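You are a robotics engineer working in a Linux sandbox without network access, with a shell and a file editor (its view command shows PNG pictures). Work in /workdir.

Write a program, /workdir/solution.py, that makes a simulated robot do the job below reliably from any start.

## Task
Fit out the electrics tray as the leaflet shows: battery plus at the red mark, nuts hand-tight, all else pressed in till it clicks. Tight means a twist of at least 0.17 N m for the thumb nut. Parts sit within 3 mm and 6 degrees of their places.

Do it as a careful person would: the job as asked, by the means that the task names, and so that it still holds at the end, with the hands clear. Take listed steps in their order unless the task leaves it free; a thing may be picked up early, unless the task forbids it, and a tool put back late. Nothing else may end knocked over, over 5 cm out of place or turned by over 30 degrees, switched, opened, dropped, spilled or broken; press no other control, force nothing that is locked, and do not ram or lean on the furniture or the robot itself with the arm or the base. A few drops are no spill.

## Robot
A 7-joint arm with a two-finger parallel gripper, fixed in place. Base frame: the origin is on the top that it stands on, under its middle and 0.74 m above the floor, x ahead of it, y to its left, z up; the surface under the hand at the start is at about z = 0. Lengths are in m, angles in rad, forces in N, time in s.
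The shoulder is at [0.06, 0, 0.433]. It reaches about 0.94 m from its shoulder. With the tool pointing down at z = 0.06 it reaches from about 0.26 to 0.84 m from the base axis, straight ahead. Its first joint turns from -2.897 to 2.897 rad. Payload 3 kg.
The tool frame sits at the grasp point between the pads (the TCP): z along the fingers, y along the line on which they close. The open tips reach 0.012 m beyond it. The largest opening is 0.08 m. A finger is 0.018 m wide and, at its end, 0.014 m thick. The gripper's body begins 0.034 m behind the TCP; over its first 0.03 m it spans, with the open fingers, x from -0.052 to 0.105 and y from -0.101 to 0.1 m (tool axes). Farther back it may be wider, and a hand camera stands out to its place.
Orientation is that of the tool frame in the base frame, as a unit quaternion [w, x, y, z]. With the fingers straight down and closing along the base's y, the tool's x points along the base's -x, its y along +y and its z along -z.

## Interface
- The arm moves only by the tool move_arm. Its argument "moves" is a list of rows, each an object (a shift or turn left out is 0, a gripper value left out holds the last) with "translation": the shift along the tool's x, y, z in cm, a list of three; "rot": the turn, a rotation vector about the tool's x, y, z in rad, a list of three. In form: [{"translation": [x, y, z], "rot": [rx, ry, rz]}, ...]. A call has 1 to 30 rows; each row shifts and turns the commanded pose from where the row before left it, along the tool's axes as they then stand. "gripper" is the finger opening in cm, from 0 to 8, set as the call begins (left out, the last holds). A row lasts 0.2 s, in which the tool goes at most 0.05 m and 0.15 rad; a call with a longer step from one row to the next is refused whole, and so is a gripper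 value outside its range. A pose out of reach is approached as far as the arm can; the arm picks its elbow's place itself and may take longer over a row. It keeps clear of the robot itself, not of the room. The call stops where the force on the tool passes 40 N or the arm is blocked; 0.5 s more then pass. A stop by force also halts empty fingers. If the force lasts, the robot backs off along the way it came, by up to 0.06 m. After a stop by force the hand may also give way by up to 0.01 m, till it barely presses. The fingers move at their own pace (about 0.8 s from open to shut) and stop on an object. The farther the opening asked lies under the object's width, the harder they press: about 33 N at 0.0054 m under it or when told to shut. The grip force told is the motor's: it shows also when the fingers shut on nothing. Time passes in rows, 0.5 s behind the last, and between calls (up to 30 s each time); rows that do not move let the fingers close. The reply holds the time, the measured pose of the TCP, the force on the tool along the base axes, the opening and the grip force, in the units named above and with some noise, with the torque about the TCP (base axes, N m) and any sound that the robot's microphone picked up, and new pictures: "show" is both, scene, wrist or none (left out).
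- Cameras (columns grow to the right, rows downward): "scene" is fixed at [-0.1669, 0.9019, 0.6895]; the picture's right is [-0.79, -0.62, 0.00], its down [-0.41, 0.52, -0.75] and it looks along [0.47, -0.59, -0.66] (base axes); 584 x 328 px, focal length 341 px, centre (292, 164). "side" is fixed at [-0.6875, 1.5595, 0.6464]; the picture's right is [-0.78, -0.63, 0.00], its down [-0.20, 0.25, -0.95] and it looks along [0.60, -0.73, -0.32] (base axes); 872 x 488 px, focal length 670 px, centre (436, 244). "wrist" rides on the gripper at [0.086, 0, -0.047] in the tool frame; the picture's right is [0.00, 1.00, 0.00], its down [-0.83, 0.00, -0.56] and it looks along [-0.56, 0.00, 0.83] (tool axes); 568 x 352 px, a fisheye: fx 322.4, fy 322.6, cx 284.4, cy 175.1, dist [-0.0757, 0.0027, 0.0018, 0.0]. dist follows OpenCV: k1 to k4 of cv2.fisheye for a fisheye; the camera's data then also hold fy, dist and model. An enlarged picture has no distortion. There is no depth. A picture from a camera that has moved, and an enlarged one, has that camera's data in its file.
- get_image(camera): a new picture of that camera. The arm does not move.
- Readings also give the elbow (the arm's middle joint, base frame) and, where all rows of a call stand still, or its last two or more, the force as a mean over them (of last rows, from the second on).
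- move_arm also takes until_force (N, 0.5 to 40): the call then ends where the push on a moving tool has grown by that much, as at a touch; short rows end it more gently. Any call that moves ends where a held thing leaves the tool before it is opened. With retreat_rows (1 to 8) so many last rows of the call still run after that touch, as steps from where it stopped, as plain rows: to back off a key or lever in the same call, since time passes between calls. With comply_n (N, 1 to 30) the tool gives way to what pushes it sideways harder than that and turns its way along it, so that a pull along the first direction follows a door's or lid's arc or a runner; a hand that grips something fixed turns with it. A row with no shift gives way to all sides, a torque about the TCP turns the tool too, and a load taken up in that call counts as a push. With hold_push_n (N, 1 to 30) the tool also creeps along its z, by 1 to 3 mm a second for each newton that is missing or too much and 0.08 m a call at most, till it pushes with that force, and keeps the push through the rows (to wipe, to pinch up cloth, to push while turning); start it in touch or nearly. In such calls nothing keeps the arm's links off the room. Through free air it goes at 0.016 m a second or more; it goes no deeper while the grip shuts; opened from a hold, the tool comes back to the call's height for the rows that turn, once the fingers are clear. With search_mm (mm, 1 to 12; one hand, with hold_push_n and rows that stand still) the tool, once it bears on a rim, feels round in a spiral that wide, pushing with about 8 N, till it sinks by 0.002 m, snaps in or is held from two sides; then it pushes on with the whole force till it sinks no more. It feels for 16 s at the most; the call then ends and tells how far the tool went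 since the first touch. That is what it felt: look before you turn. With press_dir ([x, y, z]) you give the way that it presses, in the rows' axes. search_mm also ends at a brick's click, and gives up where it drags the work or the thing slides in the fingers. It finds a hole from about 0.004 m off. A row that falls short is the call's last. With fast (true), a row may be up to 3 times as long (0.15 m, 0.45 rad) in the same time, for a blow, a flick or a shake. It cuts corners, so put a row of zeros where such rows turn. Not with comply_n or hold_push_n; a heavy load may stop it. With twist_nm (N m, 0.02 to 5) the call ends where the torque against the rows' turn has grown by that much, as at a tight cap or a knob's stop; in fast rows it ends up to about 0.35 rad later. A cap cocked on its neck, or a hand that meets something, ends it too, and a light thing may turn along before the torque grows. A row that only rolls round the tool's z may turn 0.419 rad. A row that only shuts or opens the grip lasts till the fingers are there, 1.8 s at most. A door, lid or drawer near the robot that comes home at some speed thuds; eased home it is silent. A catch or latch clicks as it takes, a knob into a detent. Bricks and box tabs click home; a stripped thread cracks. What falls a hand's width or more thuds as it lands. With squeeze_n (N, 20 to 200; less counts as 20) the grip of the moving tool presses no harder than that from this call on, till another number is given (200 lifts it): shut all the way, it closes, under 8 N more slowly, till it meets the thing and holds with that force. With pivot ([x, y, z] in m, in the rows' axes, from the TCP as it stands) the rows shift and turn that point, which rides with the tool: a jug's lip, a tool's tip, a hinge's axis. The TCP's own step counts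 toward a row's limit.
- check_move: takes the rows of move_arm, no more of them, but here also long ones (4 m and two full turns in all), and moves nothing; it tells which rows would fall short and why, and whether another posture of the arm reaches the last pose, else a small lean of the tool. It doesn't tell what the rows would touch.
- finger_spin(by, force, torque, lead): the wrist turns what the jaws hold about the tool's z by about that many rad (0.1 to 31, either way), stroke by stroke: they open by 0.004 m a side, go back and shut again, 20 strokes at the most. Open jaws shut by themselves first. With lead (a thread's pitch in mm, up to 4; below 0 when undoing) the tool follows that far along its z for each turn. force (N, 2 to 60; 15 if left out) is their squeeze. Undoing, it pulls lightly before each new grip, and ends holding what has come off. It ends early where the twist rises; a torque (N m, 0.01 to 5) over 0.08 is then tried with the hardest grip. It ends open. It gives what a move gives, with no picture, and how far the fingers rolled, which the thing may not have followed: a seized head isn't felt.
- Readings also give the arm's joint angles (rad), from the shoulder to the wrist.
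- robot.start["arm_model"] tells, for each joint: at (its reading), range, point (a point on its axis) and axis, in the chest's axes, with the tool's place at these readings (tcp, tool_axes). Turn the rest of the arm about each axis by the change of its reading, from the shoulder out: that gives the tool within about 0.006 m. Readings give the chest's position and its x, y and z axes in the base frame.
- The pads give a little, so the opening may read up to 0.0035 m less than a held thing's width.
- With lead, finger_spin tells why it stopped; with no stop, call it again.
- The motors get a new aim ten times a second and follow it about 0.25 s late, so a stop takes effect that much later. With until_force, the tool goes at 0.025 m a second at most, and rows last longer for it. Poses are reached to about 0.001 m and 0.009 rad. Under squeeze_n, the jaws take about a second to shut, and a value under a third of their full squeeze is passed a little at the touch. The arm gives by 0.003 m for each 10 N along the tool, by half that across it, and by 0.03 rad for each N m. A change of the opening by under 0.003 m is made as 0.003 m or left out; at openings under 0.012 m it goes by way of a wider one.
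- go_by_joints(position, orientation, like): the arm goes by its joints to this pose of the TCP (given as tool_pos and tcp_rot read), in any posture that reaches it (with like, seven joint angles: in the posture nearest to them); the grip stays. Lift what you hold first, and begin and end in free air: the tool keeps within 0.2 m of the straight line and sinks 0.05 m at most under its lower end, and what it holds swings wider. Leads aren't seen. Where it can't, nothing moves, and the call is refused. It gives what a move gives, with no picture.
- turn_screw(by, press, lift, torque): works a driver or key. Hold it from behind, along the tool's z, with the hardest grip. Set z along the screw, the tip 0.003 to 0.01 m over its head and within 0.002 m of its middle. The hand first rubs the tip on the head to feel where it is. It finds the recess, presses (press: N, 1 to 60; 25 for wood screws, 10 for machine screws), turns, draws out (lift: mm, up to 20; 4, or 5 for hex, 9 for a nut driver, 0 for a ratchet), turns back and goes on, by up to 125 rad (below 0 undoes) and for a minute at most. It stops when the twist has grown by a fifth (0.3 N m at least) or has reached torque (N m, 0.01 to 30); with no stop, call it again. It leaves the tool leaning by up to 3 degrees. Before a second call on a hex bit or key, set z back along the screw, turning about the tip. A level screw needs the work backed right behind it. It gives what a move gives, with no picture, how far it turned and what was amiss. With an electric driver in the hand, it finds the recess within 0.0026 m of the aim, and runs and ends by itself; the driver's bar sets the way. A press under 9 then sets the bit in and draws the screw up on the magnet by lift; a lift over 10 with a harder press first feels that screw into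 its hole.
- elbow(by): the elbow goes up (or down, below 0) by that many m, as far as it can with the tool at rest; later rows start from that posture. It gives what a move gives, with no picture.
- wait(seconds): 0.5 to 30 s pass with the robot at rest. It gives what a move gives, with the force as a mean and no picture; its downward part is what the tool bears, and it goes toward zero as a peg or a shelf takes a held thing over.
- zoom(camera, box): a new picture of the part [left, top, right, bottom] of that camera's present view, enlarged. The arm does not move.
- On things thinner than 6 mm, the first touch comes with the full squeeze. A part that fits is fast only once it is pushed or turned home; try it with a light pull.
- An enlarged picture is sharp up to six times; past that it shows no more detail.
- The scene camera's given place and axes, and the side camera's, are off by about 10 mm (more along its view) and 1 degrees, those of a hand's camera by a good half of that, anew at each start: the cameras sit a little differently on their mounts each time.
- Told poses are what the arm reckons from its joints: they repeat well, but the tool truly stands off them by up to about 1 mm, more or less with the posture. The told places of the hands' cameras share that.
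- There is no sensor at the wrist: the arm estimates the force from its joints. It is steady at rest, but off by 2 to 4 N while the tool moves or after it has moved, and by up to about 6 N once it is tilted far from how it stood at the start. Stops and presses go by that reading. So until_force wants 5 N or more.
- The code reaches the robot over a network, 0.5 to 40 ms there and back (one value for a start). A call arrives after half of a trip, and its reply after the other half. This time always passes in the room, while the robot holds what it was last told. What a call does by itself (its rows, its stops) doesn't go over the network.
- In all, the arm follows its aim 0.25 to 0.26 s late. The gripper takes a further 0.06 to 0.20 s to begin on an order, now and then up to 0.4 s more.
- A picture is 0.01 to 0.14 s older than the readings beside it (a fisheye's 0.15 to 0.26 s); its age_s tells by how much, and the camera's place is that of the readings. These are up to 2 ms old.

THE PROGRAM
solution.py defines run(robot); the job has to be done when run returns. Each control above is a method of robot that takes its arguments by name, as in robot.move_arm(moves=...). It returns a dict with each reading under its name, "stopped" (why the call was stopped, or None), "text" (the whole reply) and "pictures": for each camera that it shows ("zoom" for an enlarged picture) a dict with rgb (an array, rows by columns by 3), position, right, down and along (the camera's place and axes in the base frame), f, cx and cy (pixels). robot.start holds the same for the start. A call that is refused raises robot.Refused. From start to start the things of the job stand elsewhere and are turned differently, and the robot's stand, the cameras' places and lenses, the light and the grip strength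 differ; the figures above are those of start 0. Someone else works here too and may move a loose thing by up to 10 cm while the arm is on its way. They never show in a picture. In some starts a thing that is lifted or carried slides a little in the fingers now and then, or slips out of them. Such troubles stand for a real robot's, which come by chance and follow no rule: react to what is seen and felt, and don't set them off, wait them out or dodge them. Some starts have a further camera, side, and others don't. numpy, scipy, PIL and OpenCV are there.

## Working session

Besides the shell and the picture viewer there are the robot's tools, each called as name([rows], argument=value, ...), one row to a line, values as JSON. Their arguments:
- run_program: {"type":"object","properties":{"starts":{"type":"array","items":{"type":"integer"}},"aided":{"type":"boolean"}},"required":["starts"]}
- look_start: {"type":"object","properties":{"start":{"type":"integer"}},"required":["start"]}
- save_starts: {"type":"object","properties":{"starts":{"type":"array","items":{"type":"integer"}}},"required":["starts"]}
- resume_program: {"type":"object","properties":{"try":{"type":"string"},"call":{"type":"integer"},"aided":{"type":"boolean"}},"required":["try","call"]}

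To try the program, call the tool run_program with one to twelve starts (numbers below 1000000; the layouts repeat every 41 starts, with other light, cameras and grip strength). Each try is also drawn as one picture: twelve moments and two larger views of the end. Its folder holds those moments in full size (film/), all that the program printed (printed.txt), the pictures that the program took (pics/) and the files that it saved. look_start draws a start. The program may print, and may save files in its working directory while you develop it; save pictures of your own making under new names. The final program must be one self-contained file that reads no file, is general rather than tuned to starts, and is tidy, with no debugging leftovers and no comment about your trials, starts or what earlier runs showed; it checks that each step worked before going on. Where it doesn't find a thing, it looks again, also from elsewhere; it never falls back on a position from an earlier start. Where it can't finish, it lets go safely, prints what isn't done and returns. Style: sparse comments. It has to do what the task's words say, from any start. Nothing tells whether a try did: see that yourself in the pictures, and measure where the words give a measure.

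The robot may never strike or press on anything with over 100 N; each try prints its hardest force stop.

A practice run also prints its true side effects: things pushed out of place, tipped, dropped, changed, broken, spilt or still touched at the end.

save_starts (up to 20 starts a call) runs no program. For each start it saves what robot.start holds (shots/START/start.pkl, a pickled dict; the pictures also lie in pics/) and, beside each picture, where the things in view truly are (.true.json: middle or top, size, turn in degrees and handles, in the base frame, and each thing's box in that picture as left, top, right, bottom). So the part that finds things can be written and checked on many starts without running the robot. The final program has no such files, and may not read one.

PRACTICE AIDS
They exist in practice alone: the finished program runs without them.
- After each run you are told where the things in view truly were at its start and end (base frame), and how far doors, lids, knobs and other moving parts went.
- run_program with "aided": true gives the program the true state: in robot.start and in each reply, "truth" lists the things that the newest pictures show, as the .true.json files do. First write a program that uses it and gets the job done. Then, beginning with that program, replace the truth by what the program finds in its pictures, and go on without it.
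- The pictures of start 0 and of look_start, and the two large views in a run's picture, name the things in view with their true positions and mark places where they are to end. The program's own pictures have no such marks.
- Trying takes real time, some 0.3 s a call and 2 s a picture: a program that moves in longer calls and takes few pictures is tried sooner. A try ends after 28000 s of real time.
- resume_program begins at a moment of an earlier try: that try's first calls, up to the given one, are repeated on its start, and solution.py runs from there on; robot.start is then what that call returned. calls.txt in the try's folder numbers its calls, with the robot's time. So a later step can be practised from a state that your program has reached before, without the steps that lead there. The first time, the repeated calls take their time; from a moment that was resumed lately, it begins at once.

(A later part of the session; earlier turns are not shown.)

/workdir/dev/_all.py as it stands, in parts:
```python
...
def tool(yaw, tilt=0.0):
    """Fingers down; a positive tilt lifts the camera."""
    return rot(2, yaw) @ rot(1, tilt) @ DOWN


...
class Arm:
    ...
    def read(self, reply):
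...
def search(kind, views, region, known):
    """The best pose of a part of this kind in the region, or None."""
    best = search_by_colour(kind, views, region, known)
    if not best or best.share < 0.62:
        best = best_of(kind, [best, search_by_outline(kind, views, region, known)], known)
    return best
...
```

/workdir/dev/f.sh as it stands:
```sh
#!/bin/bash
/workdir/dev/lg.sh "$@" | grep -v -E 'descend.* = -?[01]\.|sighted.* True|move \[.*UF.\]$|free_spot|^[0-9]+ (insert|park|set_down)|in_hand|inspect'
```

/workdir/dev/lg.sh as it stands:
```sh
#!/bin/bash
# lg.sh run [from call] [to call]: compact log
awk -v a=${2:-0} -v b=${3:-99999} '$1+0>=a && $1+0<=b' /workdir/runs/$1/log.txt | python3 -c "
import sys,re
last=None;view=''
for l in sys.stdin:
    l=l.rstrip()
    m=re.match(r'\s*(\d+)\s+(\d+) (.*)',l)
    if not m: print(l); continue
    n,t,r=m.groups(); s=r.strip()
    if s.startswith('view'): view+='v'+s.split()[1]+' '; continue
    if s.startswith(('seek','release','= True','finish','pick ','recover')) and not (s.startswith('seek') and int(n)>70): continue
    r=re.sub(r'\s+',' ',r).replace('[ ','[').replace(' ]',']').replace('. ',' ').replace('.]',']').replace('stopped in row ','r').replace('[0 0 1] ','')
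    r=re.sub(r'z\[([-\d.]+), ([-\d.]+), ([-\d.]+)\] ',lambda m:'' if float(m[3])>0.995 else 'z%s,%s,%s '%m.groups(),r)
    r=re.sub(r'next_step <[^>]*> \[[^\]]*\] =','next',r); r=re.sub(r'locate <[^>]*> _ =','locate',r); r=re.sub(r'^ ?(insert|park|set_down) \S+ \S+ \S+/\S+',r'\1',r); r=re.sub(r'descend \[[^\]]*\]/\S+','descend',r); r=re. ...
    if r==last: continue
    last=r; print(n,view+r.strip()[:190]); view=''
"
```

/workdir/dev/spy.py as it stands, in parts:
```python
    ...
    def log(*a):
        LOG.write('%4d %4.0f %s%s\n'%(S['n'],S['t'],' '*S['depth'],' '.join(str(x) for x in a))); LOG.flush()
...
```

```bash
cd /workdir; cat > dev/g.sh <<'EOF'
#!/bin/bash
/workdir/dev/f.sh "$@" | grep -v -E 'refused|play _|hunt <|Trouble the arm was stopped|ending <|next_step <' | sed -E 's/v[0-9]+ //g; s/ \([0-9]+s cpu\)//; s/ tilt [0-9]+\/[0-9]+//; s/ F \[[^]]*\] w0.0 \[.*left the tool.*/ DROP/' | cut -c1-130
EOF
chmod +x dev/g.sh; dev/g.sh 044_start80 | head -170
```

```text
0 SEGMENT 3
56 ###### [15 A fuse -68]
56 helper_for <15 A fuse [321.5 52.8 11.8]> = <30 A fuse [304.1 -10.2 18.1]>
56 next (2.2 30 A fuse P=[304.1 -10.2 35.4]/y-89,t0 Lever310^0 w5 )
69 pry <15 A fuse [321.5 52.8 11.8]>
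77 locate ([321.7 52.8 11.2] z0.09,-1.0,-0.0 0.75 R) ERR[0.7 -0.2 -0.8]
85 descend = 6.29
93 locate ([321.6 52.6 11.5] z0.09,-1.0,-0.0 0.81 R) ERR[0.6 -0.4 -0.5]
106 drive = 6.54
117 drive = 5.55
126 drive = 5.36
137 drive = 4.68
148 drive = 3.68
159 drive = 5.65
160 = False
169 drive = 4.96
180 drive = 3.95
190 drive = 3.66
201 drive = 0.58
206 helper_for <15 A fuse [321.6 52.6 11.5]> = <5 A fuse [362.1 18 11.6]>
206 next (5.4 5 A fuse P=[353.4 18.1 24.2]/y0,t-20 Slot-98^5 w19 )
232 descend = 5.64
233 = False
245 descend = 6.80
246 = False
255 descend = 6.81
256 = False
267 helper_for <15 A fuse [321.6 52.6 11.5]> = <5 A fuse [-182 -142.3 5.5]>
267 next (1.7 5 A fuse P=[-174.2 -134.5 15.9]/y45,t15 Slot-98^2 w19 )
273 locate ([-186.6 -145.1 2] z0.7,0.72,0.0 0.88 R) ERR[-0.6 -0.1 -1]
273 helper_for <15 A fuse [321.6 52.6 11.5]> = <5 A fuse [-186.6 -145.1 2]>
273 next (5.8 5 A fuse P=[-180.6 -138.8 15.6]/y45,t30 Slot-78^5 w19 )
292 move [-89.3 -48.5 66.7] DROP
297 !park Trouble the 5 A fuse slipped from the fingers
309 seek 5 A fuse ([-77.2 -44.5 34.1] 0.88 free) 0s
309 helper_for <15 A fuse [321.6 52.6 11.5]> = <5 A fuse [-77.2 -44.5 34.1]>
309 next (2.1 5 A fuse P=[-76.1 -44.6 52.5]/y88,t3 Lever310^0 w5 )
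315 locate ([-77 -48.5 34.6] 0.66 R) ERR[1 -3.5 0.6]
318 locate ([-77.1 -48.5 34.4] 0.66 R) ERR[0.9 -3.5 0.4]
318 helper_for <15 A fuse [321.6 52.6 11.5]> = <5 A fuse [-77.1 -48.5 34.4]>
318 next (1.8 5 A fuse P=[-77.1 -48.5 51.7]/y-91,t0 Lever310^0 w5 )
331 pry <15 A fuse [321.6 52.6 11.5]>
338 locate ([321.4 52.7 11.2] z0.09,-1.0,-0.0 0.80 R) ERR[0.4 -0.3 -0.8]
346 descend = 5.02
355 locate ([321.6 52.7 11.5] z0.1,-1.0,0.0 0.82 R) ERR[0.6 -0.3 -0.5]
365 descend = 5.07
373 locate ([321.5 52.8 11.2] z0.09,-1.0,-0.0 0.75 R) ERR[0.5 -0.2 -0.8]
383 descend = 5.88
391 locate ([321.6 52.6 11.6] z0.09,-1.0,0.0 0.81 R) ERR[0.6 -0.4 -0.4]
399 descend = 5.47
401 go_b [114.8 85.6 272.5] DROP
411 seek 5 A fuse ([57.2 79.6 27.5] z-0.78,0.63,0.0 0.95 R) 0s
417 locate ([321.6 52.6 12] z0.09,-1.0,0.0 0.81 R) ERR[0.6 -0.4 -0]
417 helper_for <15 A fuse [321.6 52.6 12]> = <5 A fuse [57.2 79.6 27.5]>
417 next (8.8 5 A fuse P=[56.5 80.2 40.1]/y-39,t20 floor w19 )
440 helper_for <15 A fuse [321.6 52.6 12]> = <5 A fuse [436.7 178.6 2.5]>
440 next (5.8 5 A fuse P=[444.7 182 15.7]/y22,t35 Slot-78^6 w19 )
453 go_b [248.3 199.6 244.3] DROP
463 seek 5 A fuse ([253.4 175.6 2.2] z0.3,0.95,-0.0 0.96 R) 0s
463 helper_for <15 A fuse [321.6 52.6 12]> = <20 A fuse [236.8 95 11.7]>
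463 next (8.0 20 A fuse P=[237.6 92.2 23.2]/y-74,t0 floor w19 )
474 !pick Trouble the 20 A fuse slipped from the fingers
475 move [237.5 93 58.9] DROP
483 seek 20 A fuse ([235.5 94.8 11.3] z0.96,0.27,-0.0 0.89 R) 0s
483 helper_for <15 A fuse [321.6 52.6 12]> = <20 A fuse [235.5 94.8 11.3]>
483 next (7.9 20 A fuse P=[236.3 92 22.8]/y-254,t0 floor w19 )
506 helper_for <15 A fuse [321.6 52.6 12]> = <20 A fuse [439.9 116.7 2.5]>
506 next (3.9 20 A fuse P=[439.9 128 15.5]/y-269,t45 Slot-38^3 w19 )
519 go_b [-46.8 -44.9 151.2] DROP
529 seek 20 A fuse ([-39.1 -25.1 27.4] z1.0,0.08,-0.0 0.95 R) 0s
529 helper_for <15 A fuse [321.6 52.6 12]> = <5 A fuse [253.4 175.6 2.2]>
529 next (11.4 5 A fuse P=[254.5 179 14]/y-96,t0 floor w21 SKEW)
558 helper_for <15 A fuse [321.6 52.6 12]> = <5 A fuse [-38 -48 34.5]>
558 next (1.8 5 A fuse P=[-38 -48 51.8]/y-90,t0 Lever310^0 w5 )
565 locate ([-46.1 -48.2 33.2] z0.13,-0.02,0.99 0.73 free) ERR[1.9 -0.2 -0.8]
565 helper_for <15 A fuse [321.6 52.6 12]> = <5 A fuse [-46.1 -48.2 33.2]>
565 next (2.9 5 A fuse P=[-43.5 -48.3 52.8]/y-90,t7 Lever310^0 w5 )
578 pry <15 A fuse [321.6 52.6 12]>
580 go_b [281.6 56.4 110] DROP
586 locate ([321.6 52.6 11.8] z0.09,-1.0,0.0 0.76 R) ERR[0.6 -0.4 -0.2]
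587 !pry Trouble the 5 A fuse slipped from the fingers
597 seek 5 A fuse ([288 59.7 11.5] z1.0,-0.03,0.0 0.95 R) 0s
597 helper_for <15 A fuse [321.6 52.6 11.8]> = <10 A fuse [259.3 11.1 11.5]>
597 next (11.5 10 A fuse P=[261.5 17.7 23.3]/y-102,t0 floor w25 SKEW)
602 sighted 10 A fuse False ([259.4 11.3 11.5] z0.74,0.68,-0.0 0.92 R) ERR[0.4 0.3 -0.5] HIDDEN moved 0.4
602 = False
602 helper_for <15 A fuse [321.6 52.6 11.8]> = <10 A fuse [259.3 11.1 11.5]>
602 next (11.5 10 A fuse P=[261.5 17.7 23.3]/y-102,t0 floor w25 SKEW)
609 locate ([259.4 11 11.1] z0.73,0.69,-0.0 0.90 R) ERR[0.4 -0 -0.9]
609 helper_for <15 A fuse [321.6 52.6 11.8]> = <10 A fuse [259.4 11 11.1]>
609 next (11.7 10 A fuse P=[261.6 17.5 22.8]/y-102,t0 floor w25 SKEW)
636 helper_for <15 A fuse [321.6 52.6 11.8]> = <10 A fuse [438.9 116.9 2.5]>
636 next (3.9 10 A fuse P=[443.2 127.3 15.5]/y67,t45 Slot-58^3 w19 )
641 sighted 10 A fuse False ([438 116.9 2.5] z0.32,0.95,-0.0 0.44 R) ERR[1 -0.1 -0.5] moved 1.7
641 = False
641 helper_for <15 A fuse [321.6 52.6 11.8]> = <10 A fuse [438.9 116.9 2.5]>
641 next (3.9 10 A fuse P=[443.2 127.3 15.5]/y67,t45 Slot-58^3 w19 )
647 locate ([436.6 117.2 2.2] z0.77,0.64,-0.0 0.91 R) ERR[-0.4 0.2 -0.8]
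647 helper_for <15 A fuse [321.6 52.6 11.8]> = <10 A fuse [436.6 117.2 2.2]>
647 next (4.9 10 A fuse P=[443.3 122.8 15.3]/y39,t40 Slot-58^6 w19 )
668 helper_for <15 A fuse [321.6 52.6 11.8]> = <10 A fuse [-58 -48 34.5]>
668 next (1.8 10 A fuse P=[-58 -48 51.8]/y90,t0 Lever310^0 w5 )
675 locate ([-57.5 -47.4 33.6] z0.43,-0.01,0.9 0.90 R) ERR[0.5 0.6 -0.4]
675 helper_for <15 A fuse [321.6 52.6 11.8]> = <10 A fuse [-57.5 -47.4 33.6]>
675 next (6.1 10 A fuse P=[-48.8 -47.5 49.2]/y-180,t0 Slot-38^1 w19 )
696 helper_for <15 A fuse [321.6 52.6 11.8]> = <10 A fuse [-38 -48 34.5]>
696 next (1.8 10 A fuse P=[-38 -48 51.8]/y-90,t0 Lever310^0 w5 )
702 locate ([-38.6 -47.9 34.3] z0.15,-0.0,0.99 0.87 R) ERR[-0.6 0.1 0.3]
702 helper_for <15 A fuse [321.6 52.6 11.8]> = <10 A fuse [-38.6 -47.9 34.3]>
702 next (2.4 10 A fuse P=[-35.9 -48 52]/y-90,t8 Lever310^0 w5 )
713 pry <15 A fuse [321.6 52.6 11.8]>
715 go_b [-15.9 -26.6 146.5] DROP
722 locate ([321.6 52.6 11.8] z0.09,-1.0,0.0 0.76 R) ERR[0.6 -0.4 -0.2]
724 !pry Trouble the 10 A fuse slipped from the fingers
735 seek 10 A fuse ([205.7 160.8 9.5] z0.0,0.0,-1.0 0.58 R) 3s
735 helper_for <15 A fuse [321.6 52.6 11.8]> = <5 A fuse [288.1 59.9 11.4]>
735 next (14.2 5 A fuse P=[287.2 58.5 24.2]/y-182,t6 floor w19 SKEW)
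763 helper_for <15 A fuse [321.6 52.6 11.8]> = <5 A fuse [438.8 176.9 2.5]>
763 next (6.0 5 A fuse P=[443.1 187.4 15.5]/y67,t45 Slot-58^3 w19 )
787 helper_for <15 A fuse [321.6 52.6 11.8]> = <5 A fuse [-58 -48 34.5]>
787 next (1.8 5 A fuse P=[-58 -48 51.8]/y90,t0 Lever310^0 w5 )
793 locate ([-57.5 -47.8 33.6] z0.43,-0.01,0.9 0.88 R) ERR[0.5 0.2 -0.4]
793 helper_for <15 A fuse [321.6 52.6 11.8]> = <5 A fuse [-57.5 -47.8 33.6]>
793 next (8.2 5 A fuse P=[-48.8 -47.9 49.1]/y-180,t0 Slot-38^1 w19 )
817 helper_for <15 A fuse [321.6 52.6 11.8]> = <5 A fuse [-38 -48 34.5]>
817 next (1.8 5 A fuse P=[-38 -48 51.8]/y-90,t0 Lever310^0 w5 )
823 locate ([-37.9 -47.7 34.3] 0.87 R) ERR[0.1 0.3 0.3]
823 helper_for <15 A fuse [321.6 52.6 11.8]> = <5 A fuse [-37.9 -47.7 34.3]>
823 next (1.8 5 A fuse P=[-37.9 -47.7 51.6]/y-90,t0 Lever310^0 w5 )
831 descend 5.21 = 4.86
832 !pick Trouble the fingers met something beside the 5 A fuse
832 helper_for <15 A fuse [321.6 52.6 11.8]> = <5 A fuse [-37.7 -47.6 34.3]>
832 next (1.8 5 A fuse P=[-37.7 -47.6 51.6]/y-268,t0 Lever310^0 w5 )
838 locate ([-37.8 -47.9 34.3] 0.92 R) ERR[0.2 0.1 0.3]
838 helper_for <15 A fuse [321.6 52.6 11.8]> = <5 A fuse [-37.8 -47.9 34.3]>
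838 next (1.8 5 A fuse P=[-37.8 -47.9 51.6]/y89,t0 Lever310^0 w5 )
848 descend 5.21 = 4.60
849 !pick Trouble the fingers met something beside the 5 A fuse
849 helper_for <15 A fuse [321.6 52.6 11.8]> = <5 A fuse [-38.1 -48.6 34.3]>
849 next (3.5 5 A fuse P=[-38.2 -58.5 51.6]/y-90,t0 Lever310^0 w5 )
855 locate ([-37.9 -47.8 34.3] 0.85 R) ERR[0.1 0.2 0.3]
855 helper_for <15 A fuse [321.6 52.6 11.8]> = <5 A fuse [-37.9 -47.8 34.3]>
855 next (3.6 5 A fuse P=[-38.1 -37.9 51.6]/y-269,t0 Lever310^0 w5 )
863 descend 5.21 = 4.76
864 !pick Trouble the fingers met something beside the 5 A fuse
864 helper_for <15 A fuse [321.6 52.6 11.8]> = <5 A fuse [-38.1 -48.5 34.3]>
864 next (3.5 5 A fuse P=[-38.1 -58.4 51.6]/y-90,t0 Lever310^0 w5 )
870 locate ([-37.9 -47.8 34.2] 0.88 R) ERR[0.1 0.2 0.2]
870 helper_for <15 A fuse [321.6 52.6 11.8]> = <5 A fuse [-37.9 -47.8 34.2]>
870 next (3.7 5 A fuse P=[-37.7 -57.7 51.5]/y-88,t0 Lever310^0 w5 )
878 descend 5.21 = 5.09
879 !pick Trouble the fingers met something beside the 5 A fuse
879 helper_for <15 A fuse [321.6 52.6 11.8]> = <5 A fuse [-37.7 -47.7 34.2]>
879 next (3.7 5 A fuse P=[-38 -37.8 51.5]/y-88,t0 Lever310^0 w5 )
885 locate ([-37.8 -47.9 34.3] 0.90 R) ERR[0.2 0.1 0.3]
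885 helper_for <15 A fuse [321.6 52.6 11.8]> = <5 A fuse [-37.8 -47.9 34.3]>
885 next (3.8 5 A fuse P=[-37.6 -38 51.6]/y-91,t0 Lever310^0 w5 )
893 descend 5.21 = 4.13
894 !pick Trouble the fingers met something beside the 5 A fuse
894 ###### [30 A fuse -8]
894 press <30 A fuse [-8 -48.7 35.4]> [30 A fuse -8]
902 ###### [20 A fuse -28]
902 next (13.3 20 A fuse P=[-39 -24.8 40.4]/y-264,t-10 floor w19 )
910 descend 4.03 = 10.94
911 !pick Trouble the fingers met something beside the 20 A fuse
918 locate ([-39 -24.8 27.4] z1.0,0.09,0.0 0.74 R) ERR[-0 0.2 -0.6]
918 next (13.4 20 A fuse P=[-39 -24.8 40.3]/y-84,t10 floor w19 )
930 move [-39.2 -24.6 43.8] F [0.8 4 5.7] w0.0 ['r1: the force on the tool passed its limit at 40 N (the readings are from after t
934 !pick Trouble the fingers missed the 20 A fuse
940 locate ([-50.3 -24.4 27.4] z1.0,-0.07,0.0 0.79 R) ERR[0.7 0.6 -0.6]
```

```bash
cd /workdir; dev/lg.sh 044_start80 93 206 | cut -c1-170 | head -70; grep -E "view" runs/044_start80/log.txt | sed -n 4,16p | cut -c1-150
```

```text
93 v17 locate ([321.6 52.6 11.5] z0.09,-1.0,-0.0 0.81 R) ERR[0.6 -0.4 -0.5] tilt 90/90
93 ending <30 A fuse None> 5.11 [30 A fuse 310] = (1.3 Lever310^0 )
97 v18 in_hand 0.65 shift [3.3 -1.3 0.1] turn [0.4 22.9 -0.1] w3.6 ERR[0.1 5.1 1.5] tilt 23/1
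97 ending <30 A fuse None> 5.09 [30 A fuse -8] = (3.1 Seat-8^0 )
97 insert [30 A fuse -8]
102 v19 in_hand 0.77 shift [0.1 -0.3 0.2] turn [-0.1 0.5 0.2] w3.6 ERR[-0.1 4.3 -2.3] tilt 0/24
106 move [-7.3 -45.1 57.9] F [-0.1 0.4 2.5] w3.6 ['r4: UF']
106 drive = 6.54
110 v20 in_hand 0.76 shift [0.1 -0.1 0.1] turn [-0.2 0.8 0.2] w3.6 ERR[0 4.8 -2.2] tilt 1/24
116 move [-7.1 -44.3 57.4] F [0.3 1.5 -1] w3.6 ['r3: UF']
117 move [-7.5 -44.3 57] F [2.4 0.7 1.5] w3.6 ['r6: UF']
117 drive = 5.55
121 v21 in_hand 0.80 shift [-0.1 -0 -0.1] turn [-0.1 0.9 0.3] w3.6 ERR[-0.2 5 -2.8] tilt 1/26
126 move [-5.7 -44 56.7] F [0.2 -0.6 -1.3] w3.6 ['r7: UF']
126 drive = 5.36
130 v22 in_hand 0.82 shift [0 -0.1 0.1] turn [-0.2 1.2 0] w3.6 ERR[0.2 4.5 -3] tilt 1/28
137 move [-8.6 -42.8 56] F [0.8 0.4 0.9] w3.6 ['r7: UF']
137 drive = 4.68
141 v23 in_hand 0.80 shift [-0.1 0 -0.1] turn [-0 -1.1 0.2] w3.6 ERR[-0 5 -3] tilt 1/29
148 move [-7.8 -41.4 55] F [1.3 1.5 0.1] w3.6 ['r8: UF']
148 drive = 3.68
152 v24 in_hand 0.80 shift [-0.2 -0.1 -0.3] turn [0 -0.4 0.1] w3.6 ERR[0.1 4.9 -2.2] tilt 0/29
159 move [-6.8 -45.6 56.6] F [-0.3 1.1 0] w3.6 ['r6: UF']
159 drive = 5.65
160 = False
160 ending <30 A fuse None> 5.47 [30 A fuse -8] = (4.0 Seat-8^0 )
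160 insert [30 A fuse -8]
164 v25 in_hand 0.41 shift [0.1 0.8 0.1] turn [-0.3 1.1 0] w3.6 ERR[1.1 -5.8 -2] tilt 1/29
169 move [-8.8 -51.7 56] F [-1.2 4.2 1.8] w3.6 ['r7: UF']
169 drive = 4.96
173 v26 in_hand 0.46 shift [-0 0.2 -0] turn [0.1 0.8 0.2] w3.6 ERR[1.1 -6 -3.2] tilt 0/31
180 move [-8.4 -51.4 54.9] F [-0.9 3.3 2.9] w3.6 ['r6: UF']
180 drive = 3.95
184 v27 in_hand 0.48 shift [-0 0.2 -0.1] turn [0.2 0.4 0.3] w3.6 ERR[1.7 -5.8 -3.1] tilt 0/32
190 move [-7.2 -51.4 54.5] F [1.2 3.8 6.6] w3.6 ['r8: UF']
190 drive = 3.66
194 v28 in_hand 0.64 shift [-3.1 0.8 -0.3] turn [-0.1 -22.9 0] w3.6 ERR[0.2 -1.4 -0.6] tilt 22/32
201 move [-7.3 -50.7 51.5] F [-1 0.9 1] w3.6 ['r10: UF']
201 drive = 0.58
206 v29 sighted True ([-8.4 -49.8 34.5] 0.85 R) ERR[0.6 -2.8 -0.5] tilt 0/9 moved 1.2
206 helper_for <15 A fuse [321.6 52.6 11.5]> = <5 A fuse [362.1 18 11.6]> (5s cpu)
206 next (5.4 5 A fuse P=[353.4 18.1 24.2]/y0,t-20 Slot-98^5 w19 )
  81  130  view 15 (568, 568) drift [0.5 0.1 0.3] tool [310.8  49.2  63.6]/y-264,t0
  90  143   view 16 (568, 568) drift [0.7 0.  0.5] tool [323.3  57.6 105.9]/y-264,t-5
  93  146   view 17 (568, 568) drift [0.5 0.3 0.3] tool [314.3  46.4 105.2]/y-143,t-5
  97  152  view 18 (568, 568) drift [0.5 0.3 0.6] tool [310.   50.6  63. ]/y-84,t0
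 102  161  view 19 (568, 568) drift [ 0.4  0.2 -0.1] tool [ -7.3 -44.7  72.6]/y-89,t-23
 110  168  view 20 (568, 568) drift [ 0.5  0.2 -0.2] tool [ -7.2 -45.1  72.8]/y-89,t-23
 121  178  view 21 (568, 568) drift [ 0.5  0.  -0.2] tool [ -7.3 -44.6  73.1]/y-89,t-24
 130  187  view 22 (568, 568) drift [ 0.5  0.1 -0.1] tool [ -6.7 -44.9  72.9]/y-89,t-25
 141  196  view 23 (568, 568) drift [ 0.4 -0.1 -0.1] tool [ -7.  -45.   72.8]/y-89,t-26
 152  206  view 24 (568, 568) drift [ 0.5  0.1 -0.2] tool [ -6.7 -45.4  73.2]/y-89,t-25
 164  221  view 25 (568, 568) drift [ 0.6  0.1 -0.1] tool [ -9.4 -51.3  73.6]/y-269,t-25
 173  230  view 26 (568, 568) drift [ 0.6  0.  -0.2] tool [ -8.2 -51.8  73.3]/y-269,t-26
 184  239  view 27 (568, 568) drift [ 0.6  0.2 -0.1] tool [ -8.3 -51.7  72.3]/y-268,t-26
```

```bash
cd /workdir; dev/lg.sh 044_start79 291 340 | cut -c1-170; echo; dev/lg.sh 044_start81 56 330 | grep -v refused | cut -c1-170 | head -70
```

```text
291 v35 locate ([-78.5 -48.2 34.2] 0.90 R) ERR[-0.5 -0.2 0.2] tilt 0/0
291 next (1.9 30 A fuse P=[-78.5 -48.2 52.2]/y-269,t5 Seat-8^0 w5 )
296 v36 sighted 30 A fuse True ([-78.4 -48.5 34.2] 0.88 R) ERR[-0.4 -0.5 0.2] tilt 0/0 moved 0.5
299 descend 5.21 = 0.70
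302 insert [30 A fuse -8]
306 v37 in_hand 0.79 shift [-0 -0 0] turn [0.1 1.3 -0] w3.8 ERR[0 -0.6 -0.2] tilt 1/3
309 move [-8.2 -48.8 63.7] F [1.2 -1.3 0.5] w3.8 ['r6: UF']
310 move [-8 -49.2 63] F [-1.7 0.3 0.9] w3.8 ['r2: UF']
310 drive = 9.72
315 v38 in_hand 0.80 shift [0.1 0.3 0.2] turn [-0.2 0.7 0] w3.8 ERR[0.1 -0.6 -0.4] tilt 0/2
321 move [-7.3 -49.5 63.3] F [-0.4 -0.4 -1.3] w3.8 ['r3: UF']
322 move [-7.2 -49.4 63.4] F [-0.1 0.2 0.4] w3.8 ['r1: UF']
322 drive = 10.03
326 v39 in_hand 0.85 shift [-0.2 0.2 -0.2] turn [-0.3 0.2 -0] w3.8 ERR[0.4 -0.2 0.1] tilt 0/2
332 move [-6.8 -49.5 62.5] F [-2.4 0.8 0.4] w3.8 ['r3: UF']
334 move [-6.7 -49.5 52.3] F [-2.5 1.2 7.5] w3.8 ['heard: snap']
334 drive = -0.93
339 v40 sighted True ([-7.5 -47.4 34.5] 0.79 R) ERR[0.5 0.6 -3.5] tilt 0/3 moved 1.6
339 ###### [20 A fuse -28]
339 next (8.3 20 A fuse P=[-89.2 -146.9 14.3]/y-15,t-15 floor w19 ) (5s cpu)

57 ###### [30 A fuse -8]
57 next (7.9 30 A fuse P=[301.2 14.3 25.3]/y87,t-20 floor w19 )
62 v12 sighted 30 A fuse True ([301.2 14.3 11.7] z-0.03,-1.0,-0.0 0.90 R) ERR[0.2 -0.7 -0.3] tilt 90/90 moved 1.0
65 descend 4.25 = -0.19
68 set_down [30 A fuse -8]
68 free_spot <30 A fuse None> [13 0 2.5]/y0,t90 19.00 [300.9 13.3 59.9] [30 A fuse -8] = [440 167 2.5]/y-89,t90
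72 v13 in_hand 0.78 shift [0.3 0.2 0.4] turn [0.1 0.5 0] w17.5 ERR[1 4.5 0.7] tilt 89/90
75 move [439.8 176.7 17.5] F [-0.8 1.8 0.7] w17.5 ['r5: UF']
76 move [439.9 176.9 17.5] F [-1.1 1.7 1.1] w17.5 ['r3: UF']
79 next (3.9 30 A fuse P=[440.3 188.1 15.5]/y-269,t45 Slot-98^3 w19 )
84 v14 sighted 30 A fuse False ([439.6 179.3 2.5] z0.0,1.0,-0.0 0.32 R) ERR[0.6 6.3 -0.5] tilt 90/90 moved 2.6
84 = False
84 inspect <30 A fuse [440.3 176.8 2.5]>
90 v15 v16 locate ([439.7 172.8 2.3] z0.0,1.0,-0.0 0.94 R) ERR[0.7 -0.2 -0.7] tilt 90/90
90 next (3.9 30 A fuse P=[439.7 184.1 15.4]/y89,t45 Slot-98^3 w19 )
94 v17 sighted 30 A fuse True ([439.8 172.6 2.3] z-0.0,1.0,-0.0 0.98 R) ERR[0.8 -0.4 -0.7] tilt 90/90 moved 0.2
100 descend 5.30 = 0.04
103 park [30 A fuse -98]
109 v18 in_hand 0.76 shift [-0.7 -1.4 -1] turn [-0 0.6 -0.1] w17.8 ERR[1.1 0.4 -0.8] tilt 11/11
115 descend = 0.41
117 inspect <30 A fuse [-98 -48 34.5]>
125 v19 v20 locate ([-97.5 -48.8 34.1] z0.3,-0.01,0.96 0.67 R) ERR[0.5 2.2 0.1] tilt 17/26
128 v21 locate ([-97.4 -48.8 33.9] z0.43,0.0,0.9 0.67 R) ERR[0.6 2.2 -0.1] tilt 25/26
128 next (6.1 30 A fuse P=[-88.8 -48.8 49.5]/y0,t0 Slot-78^1 w19 )
132 v22 sighted 30 A fuse True ([-96.5 -51.2 33.9] z0.43,-0.0,0.9 0.82 R) ERR[1.5 -0.2 -0.1] tilt 25/26 moved 2.6
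137 descend 7.08 = 0.20
140 park [30 A fuse -78]
143 v23 in_hand 0.88 shift [0.7 -1.3 1.1] turn [0.2 2 -0.2] w17.8 ERR[0.4 -0.3 -0.7] tilt 2/1
146 descend = -0.28
148 inspect <30 A fuse [-78 -48 34.5]>
155 v24 v25 locate ([-78.9 -49.1 34.4] z-0.15,-0.0,0.99 0.86 R) ERR[1.1 -0.1 0.4] tilt 8/4
155 next (1.9 30 A fuse P=[-81.6 -49.1 52.1]/y-269,t8 Seat-8^0 w5 )
160 v26 sighted 30 A fuse True ([-78.9 -49.7 34.4] z-0.15,0.0,0.99 0.89 R) ERR[1.1 -0.7 0.4] tilt 8/4 moved 0.8
160 play _ = 0.18
164 descend 7.90 = -0.68
167 insert [30 A fuse -8]
172 v27 in_hand 0.68 shift [0.2 -0.4 0.4] turn [-0.3 23.6 -0.3] w4.0 ERR[0.6 4.9 0] tilt 23/1
176 move [-7.1 -42.1 56.3] F [1.7 1.5 1.8] w4.0 ['r7: UF']
176 drive = 5.21
182 !insert Trouble the arm found no way to a place
182 ending <30 A fuse None> 5.16 [30 A fuse -8] = (7.3 Seat-8^0 )
182 insert [30 A fuse -8]
187 !insert Trouble the arm found no way to a place
187 ending <30 A fuse None> 5.16 [30 A fuse -8] = (9.2 Slot-78^1 ) (3s cpu)
187 park [30 A fuse -78]
193 !park Trouble the arm found no way to a place
193 ending <30 A fuse None> 5.16 [30 A fuse -8] = (9.2 Slot-58^1 )
193 park [30 A fuse -58]
199 !park Trouble the arm found no way to a place
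199 ending <30 A fuse None> 5.16 [30 A fuse -8] = (9.4 Slot-98^1 )
199 park [30 A fuse -98]
208 v28 in_hand 0.66 shift [3.1 1 0.3] turn [-0.1 -0 0.4] w4.0 ERR[-0.1 -4.7 -4.1] tilt 0/29
211 descend = 0.06
213 inspect <30 A fuse [-98 -48 34.5]>
220 v29 v30 locate ([-97.9 -34.8 33.9] 0.89 free) ERR[0.1 0.2 -0.1] tilt 3/0
220 next (2.0 30 A fuse P=[-98.8 -34.7 51]/y89,t5 Seat-8^0 w5 )
225 v31 sighted 30 A fuse True ([-97.7 -34.9 33.9] 0.84 R) ERR[0.3 0.1 -0.1] tilt 3/0 moved 0.4
230 descend 7.73 = 0.68
233 insert [30 A fuse -8]
237 v32 in_hand 0.72 shift [-0.5 0.4 -0.7] turn [-0.2 -0.2 0.1] w4.0 ERR[0.4 0 0.1] tilt 0/2
244 move [-7.6 -48.8 50.7] F [-2.6 -0.1 8.3] w4.0 ['heard: snap']
244 drive = -0.89
249 v33 sighted True ([-8.3 -47.2 34.5] 0.83 R) ERR[-0.3 0.8 -3.5] tilt 0/2 moved 1.4
249 ###### [20 A fuse -28]
249 next (6.3 20 A fuse P=[289.3 33 23.5]/y-178,t0 floor w19 ) (5s cpu)
255 v34 sighted 20 A fuse True ([290.7 33 11.7] z-1.0,-0.02,0.0 0.63 R) ERR[0.7 0 -0.3] tilt 89/90 moved 0.5
255 play _ = 1.21
258 descend 4.00 = 0.42
261 set_down [20 A fuse -28]
261 free_spot <20 A fuse None> [13 0 2.5]/y0,t90 19.00 [289.7 34.2 58.3] [20 A fuse -28] = [427 60 2.5]/y-179,t90
```

```bash
cd /workdir; ls runs/044_start79; awk '$1+0>=326 && $1+0<=340' runs/044_start79/log.txt | cut -c1-200; awk '$1+0>=330 && $1+0<=345' runs/044_start79/calls.txt | cut -c1-260
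```

```text
calls.txt
film
film.png
log.txt
pics
printed.txt
solution.py
spy.pkl
 326  513  view 39 (568, 568) drift [-1.2  0.5 -0.5] tool [ -8.2 -48.2  74.8]/y89,t2
 326  513  in_hand 0.85 shift [-0.2  0.2 -0.2] turn [-0.3  0.2 -0. ] w3.8 ERR[ 0.4 -0.2  0.1] tilt 0/2
 332  518   . move [ -6.8 -49.5  62.5] F [-2.4  0.8  0.4] w3.8 ['stopped in row 3: UF']
 334  522   . move [ -6.7 -49.5  52.3] F [-2.5  1.2  7.5] w3.8 ['heard: snap']
 334  522  drive [ -6.3 -49.   53.2]/y89,t2 [30 A fuse -8] = -0.93 
 335  523  release [ -7.3 -48.7  25. ]/y0,t180
 339  527  view 40 (568, 568) drift [-1.5  0.2 -0.5] tool [ -6.7 -49.2  98.2]/y-269,t1
 339  527  sighted  True Find([ -7.5 -47.4  34.5] z[-0.0, 0.0, 1.0] 0.79 R) ERR[ 0.5  0.6 -3.5] tilt 0/3  moved 1.6
 339  527 = True 
 339  527 finish <30 A fuse [ -7.5 -47.4  34.5]> [30 A fuse -8]
 339  527 ###### [20 A fuse -28]
 339  527 next_step <20 A fuse [ -86.4 -147.7    2.2]> [20 A fuse -28] = Plan(8.3 20 A fuse P=[ -89.2 -146.9   14.3]/y-15,t-15 floor w19 ) (5s cpu)
 339  527 pick Plan(8.3 20 A fuse P=[ -89.2 -146.9   14.3]/y-15,t-15 floor w19 )
330 516.6 s move_arm
331 517.3 s move_arm
332 518.5 s move_arm
333 519.4 s move_arm
334 522.3 s move_arm
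335 523.0 s move_arm
336 524.4 s move_arm
337 526.1 s move_arm
338 527.1 s wait
339 527.1 s zoom
340 533.2 s move_arm
341 535.6 s go_by_joints
342 538.7 s go_by_joints
343 539.7 s wait
344 539.7 s zoom
345 541.5 s move_arm
```

```bash
cd /workdir; cat > dev/drives.py <<'EOF'
import sys,re,glob
for run in sys.argv[1:]:
  for f in sorted(glob.glob('/workdir/runs/%s_start*/log.txt'%run)):
    L=open(f).read().split('\n'); out=[]
    for i,l in enumerate(L):
        if ' drive ' in l and 'fuse -' in l and 'cover' not in l and '=' in l:
            d=float(l.split('=')[-1].split()[0]); t=re.search(r',t(-?\d+)',l)[1]
            prev=[x for x in L[i-8:i] if '. move' in x]; h=[x for x in L[i-14:i] if 'in_hand' in x][-1]
            w=re.search(r'w([\d.]+)',h.split('turn')[1])[1]; e=re.search(r'ERR\[(.*?)\] tilt (\S+)',h)
            snap=[x for x in prev[-3:] if 'snap' in x]
            s=[x for x in L[i+1:i+5] if 'sighted' in x] if d<1.5 or snap else []
            F=re.search(r'F \[(.*?)\]',prev[-1])[1].split()[2] if prev else ''
            if float(w)<9: out.append('w%s t%s d%.1f F%s %s%s'%(w,t,d,F,'S' if snap else '',(' z'+re.search(r'ERR\[(.*?)\]',s[0])[1].split()[2]) if s and 'ERR' in s[0] else ''))
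    print(f.split('/')[-2],' | '.join(out))
EOF
python3 dev/drives.py 040 044; cd dev; OV=0 python3 sv.py 044_start79 39 40; cat sv.py | head -40
```

```text
040_start41 w3.6 t-34 d1.5 F4.9  | w3.6 t-34 d2.6 F7.6  | w3.6 t-33 d2.1 F4.5  | w3.6 t-33 d1.5 F4.5  | w3.9 t-34 d2.6 F6.7  | w3.9 t-33 d2.5 F7.7 
040_start45 
040_start46 
040_start47 w3.9 t-1 d-0.3 F4.1 S z0.5 | w3.9 t3 d16.2 F0.3  | w3.9 t3 d-0.2 F6.1 S z-6.5
040_start50 
040_start52 
040_start53 
040_start63 
040_start73 w4.1 t-1 d-0.7 F4.9 S z0.5
040_start77 
044_start104 
044_start118 
044_start43 
044_start49 w4.0 t-39 d9.2 F0.5  | w4.0 t-38 d0.3 F1.5 S z-0.5
044_start57 w3.8 t10 d2.5 F2.3  | w3.8 t10 d2.0 F3.5  | w3.8 t10 d1.9 F5.6  | w3.8 t10 d0.6 F1.3  z-6.5 | w3.8 t10 d3.4 F4.6  | w3.8 t9 d1.1 F5.6 S z0.5 | w3.8 t0 d0.1 F0.3  z-0.5 | w3.8 t5 d1.4 F2.7  | w3.8 t5 d1.2 F1.3  | w3.8 t4 d2.9 F4.7  | w3.8 t4 d3.4 F7.4  | w3.8 t4 d3.9 F6.7  | w4.2 t12 d-0.7 F4.1 S z0.5
044_start67 w4.0 t-23 d5.1 F0.3  | w4.0 t-24 d3.4 F3.4  | w4.0 t-24 d3.5 F1.3  | w4.0 t-24 d3.7 F0.9  | w4.0 t-24 d2.5 F1.2  | w4.0 t-24 d4.2 F0.6  | w4.0 t-24 d1.7 F6.1  | w4.0 t-23 d2.2 F0.9  | w4.0 t-22 d2.4 F-0.5  | w4.0 t-22 d3.0 F-0.5  | w4.0 t-22 d3.1 F1.5  | w4.0 t-22 d1.6 F-0.5  | w4.0 t-30 d-0.6 F0.2 S z-0.5
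044_start79 w3.8 t-22 d5.4 F-0.8  | w3.8 t3 d9.7 F0.9  | w3.8 t3 d10.0 F0.4  | w3.8 t2 d-0.9 F7.5 S z-3.5
044_start80 w3.6 t-23 d6.5 F2.5  | w3.6 t-24 d5.5 F1.5  | w3.6 t-25 d5.4 F-1.3  | w3.6 t-26 d4.7 F0.9  | w3.6 t-25 d3.7 F0.1  | w3.6 t-25 d5.7 F0.  | w3.6 t-26 d5.0 F1.8  | w3.6 t-27 d4.0 F2.9  | w3.6 t-27 d3.7 F6.6  | w3.6 t-4 d0.6 F1.  z-0.5
044_start81 w4.0 t-23 d5.2 F1.8  | w4.0 t3 d-0.9 F8.3 S z-3.5
044_start86 
# sv.py run ids... : contact sheet of spy views with overlays
from dims import *
KINDS={k.name:k for k in STOCK}
def spy(run):
    D=pickle.load(open(glob.glob('/workdir/runs/%s/spy.pkl'%run)[0],'rb')); return D
def getview(D,i):
    d,m=D['views'][i]; v=unpack(d); v.blockers=Boxes(*d['blockers']); v.meta=m; return v
if __name__=='__main__':
    D=spy(sys.argv[1]); ims=[]; size=int(os.environ.get('SZ',480)); ov=int(os.environ.get('OV',1))
    for a in sys.argv[2:]:
        i,*rest=a.split(':'); v=getview(D,int(i)); m=v.meta; shapes=[]
        if m.get('find'): shapes.append((KINDS[m['find'][0]].shape,m['find'][1]))
        if 'G2' in m: shapes.append((KINDS[m['held'][0]].shape,m['tool']@inv(m['G2'])))
        if ov>1: shapes.append((BENCH,np.eye(4)))
        if not ov: shapes=[]
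        if rest:
            r=list(map(float,rest[0].split(',')))
            c=np.array(r[:3]) if len(r)>1 else carry(shapes[0][1],[(0,0,9)])[0] if shapes else m['tool'][:3,3]
            img=crop(v,c,r[-1],size,shapes)
        else:
            k=size/max(v.rgb.shape[:2]); img=cv2.resize(v.rgb,None,fx=k,fy=k,interpolation=cv2.INTER_AREA)
            for s,T in shapes: draw(img,v,s,T,k=k)
            img=np.pad(img,((0,size-img.shape[0]),(0,size-img.shape[1]),(0,0)))
        cv2.putText(img,a,(5,18),0,0.6,(255,255,0),2); ims.append(img)
    n=int(os.environ.get('COLS',3)); ims+= [ims[0]*0]*(-len(ims)%n)
    save('a',np.vstack([np.hstack(ims[i:i+n]) for i in range(0,len(ims),n)]))
```

View /workdir/viz/a.png

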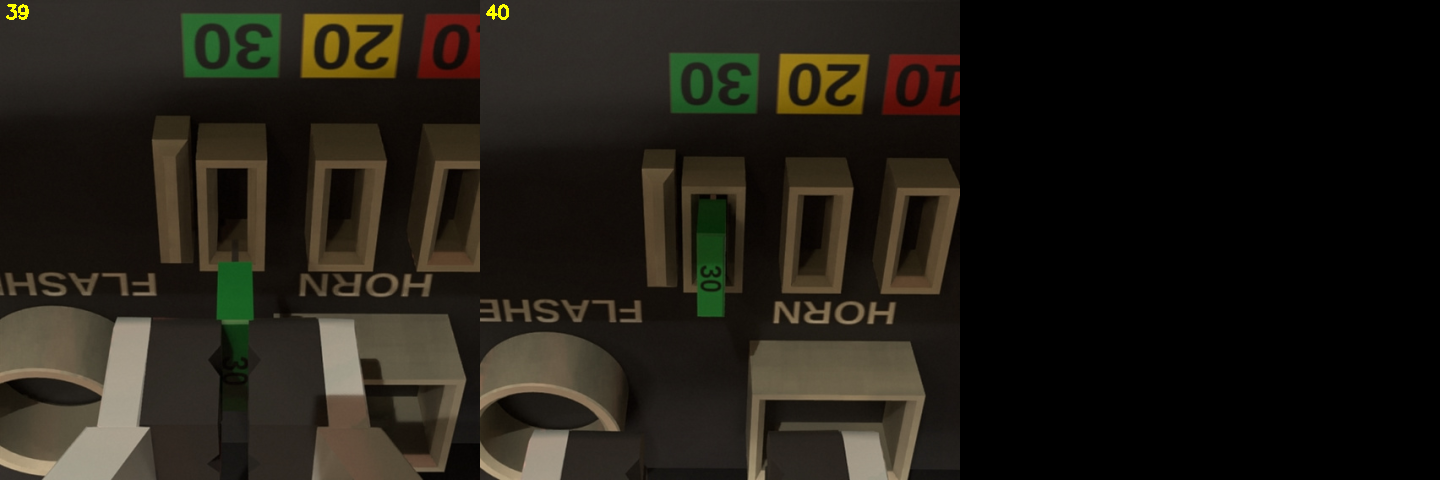

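```bash
cd /workdir; grep -h -B1 -A5 "w[34]\.[0-9] \[.*snap" runs/040_start47/log.txt runs/044_start57/log.txt | grep -v -E "view|release|= True" | cut -c1-170; echo; grep -h -A1 "w1[78]\.[0-9] \[.*snap" runs/044_start118/log.txt runs/044_start81/log.txt | cut -c1-150 | head -40
```

```text
 157  228  in_hand 0.80 shift [-0.1 -0.  -0.2] turn [-0.   1.2 -0. ] w3.9 ERR[-0.2  0.8 -0.1] tilt 1/0
 164  236   . move [ -7.6 -46.7  51.5] F [ 0.5 -0.5  4.1] w3.9 ['heard: snap', 'stopped in row 12: UF']
 164  236  drive [ -8.  -47.5  51.8]/y-90,t-1 [30 A fuse -8] = -0.34 
 169  240  sighted  True Find([ -8.1 -46.8  34.5] z[0.0, -0.0, 1.0] 0.91 R) ERR[-0.1  1.2  0.5] tilt 0/1  moved 0.8
--
 316  489  in_hand 0.70 shift [ 0.3 -0.2  0.4] turn [ 0.1  1.4 -0. ] w3.9 ERR[ 0.1 -0.1 -0.7] tilt 1/1
 320  495   . move [-28.2 -48.1  51. ] F [-0.7 -1.6  6.1] w3.9 ['heard: snap']
 320  495  drive [-28.2 -47.8  51.2]/y89,t3 [20 A fuse -28] = -0.24 
 325  500  sighted  False Find([-28.2 -50.1  34.5] z[-0.0, 0.0, 1.0] 0.53 R) ERR[ 0.8 -2.1 -6.5] tilt 0/4  moved 1.7
--
 542  896  in_hand 0.88 shift [-0.1 -0.4 -0.2] turn [-0.2  0.8 -0. ] w3.8 ERR[0.4 0.1 1.3] tilt 0/6
 546  902   . move [-47.4 -49.2  51.9] F [-2.  -0.1  7.3] w3.8 ['heard: snap', 'stopped in row 10: UF']
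 547  903   . move [-47.4 -49.2  51.7] F [-1.9  0.1  5.6] w3.8 ['stopped in row 5: UF']
 547  903  drive [-47.1 -49.2  50.6]/y-90,t9 [10 A fuse -48] = 1.09 
 552  907  sighted  True Find([-48.1 -48.   34.5] z[0.0, -0.0, 1.0] 0.86 R) ERR[-0.1 -0.   0.5] tilt 0/4  moved 0.5
--
1024 1687  in_hand 0.90 shift [ 0.3 -0.4  0.5] turn [-0.  1. -0.] w4.2 ERR[ 1.2 -1.4 -0.8] tilt 0/2
1028 1693   . move [-48.9 -43.5  51.2] F [3.2 0.5 4.1] w4.2 ['heard: snap', 'stopped in row 12: UF']
1028 1693  drive [-48.4 -46.2  51.9]/y89,t12 [10 A fuse -48] = -0.72 
1033 1698  sighted  True Find([-48.  -45.3  34.5] z[-0.0, 0.0, 1.0] 0.79 R) ERR[ 1.  -2.3  0.5] tilt 0/3  moved 0.8

 144  212   . move [  0.7 -47.4  50.4] F [ 2.6 -1.  -0.3] w17.8 ['heard: snap', 'stopped in row 10: UF']
 145  213   . move [  0.7 -47.4  50.3] F [ 2.6 -1.1  0.3] w17.8 ['stopped in row 4: UF']
--
 229  316   . move [-35.5 -47.7  49.9] F [2.2 1.9 3.6] w17.8 ['heard: snap', 'stopped in row 12: UF']
 229  316  drive [-35.1 -47.5  50.8]/y-179,t1 [20 A fuse -28] = -0.81 
--
 324  444   . move [-53.8 -47.3  50. ] F [5.3 1.1 2.7] w17.8 ['heard: snap', 'stopped in row 12: UF']
 324  444  drive [-53.8 -47.4  50.5]/y-179,t1 [10 A fuse -48] = -0.47 
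--
 422  573   . move [-75.  -47.3  49.6] F [3.6 0.7 1.5] w17.8 ['heard: snap', 'stopped in row 12: UF']
 422  573  drive [-74.5 -47.6  50.2]/y-179,t2 [15 A fuse -68] = -0.57 
--
 524  710   . move [-94.9 -47.5  49.8] F [2.9 0.1 0.8] w17.8 ['heard: snap', 'stopped in row 12: UF']
 524  710  drive [-94.6 -47.4  50.7]/y-179,t2 [10 A fuse -88] = -0.88 
--
 632  851   . move [-112.4  -47.4   50.7] F [2.6 1.3 1.6] w17.8 ['heard: snap', 'stopped in row 11: UF']
 633  852   . move [-112.6  -47.4   50.6] F [2.3 1.3 0.8] w17.8 ['stopped in row 5: UF']
--
 464  794   . move [-39.1 -46.5  47. ] F [3.5 1.6 1.6] w17.8 ['heard: snap', 'stopped in row 12: UF']
 464  794  drive [-38.8 -48.   48. ]/y-179,t36 [20 A fuse -28] = -1.00 
--
 583  957   . move [-72.5 -46.6  50.9] F [1.6 2.7 2.3] w17.8 ['heard: snap', 'stopped in row 12: UF']
 583  957  drive [-71.7 -47.4  52.7]/y-180,t0 [15 A fuse -68] = -1.79 
--
 671 1084   . move [-92.3 -46.9  51.3] F [-0.4  2.7  3. ] w17.8 ['heard: snap', 'stopped in row 12: UF']
 671 1084  drive [-91.9 -48.3  52. ]/y-179,t0 [10 A fuse -88] = -0.60 
--
 708 1140   . move [-116.   -46.6   50. ] F [-0.1  1.7  3.6] w17.8 ['heard: snap', 'stopped in row 12: UF']
 708 1140  drive [-115.3  -46.7   51.2]/y-179,t3 [5 A fuse -108] = -1.24 
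```

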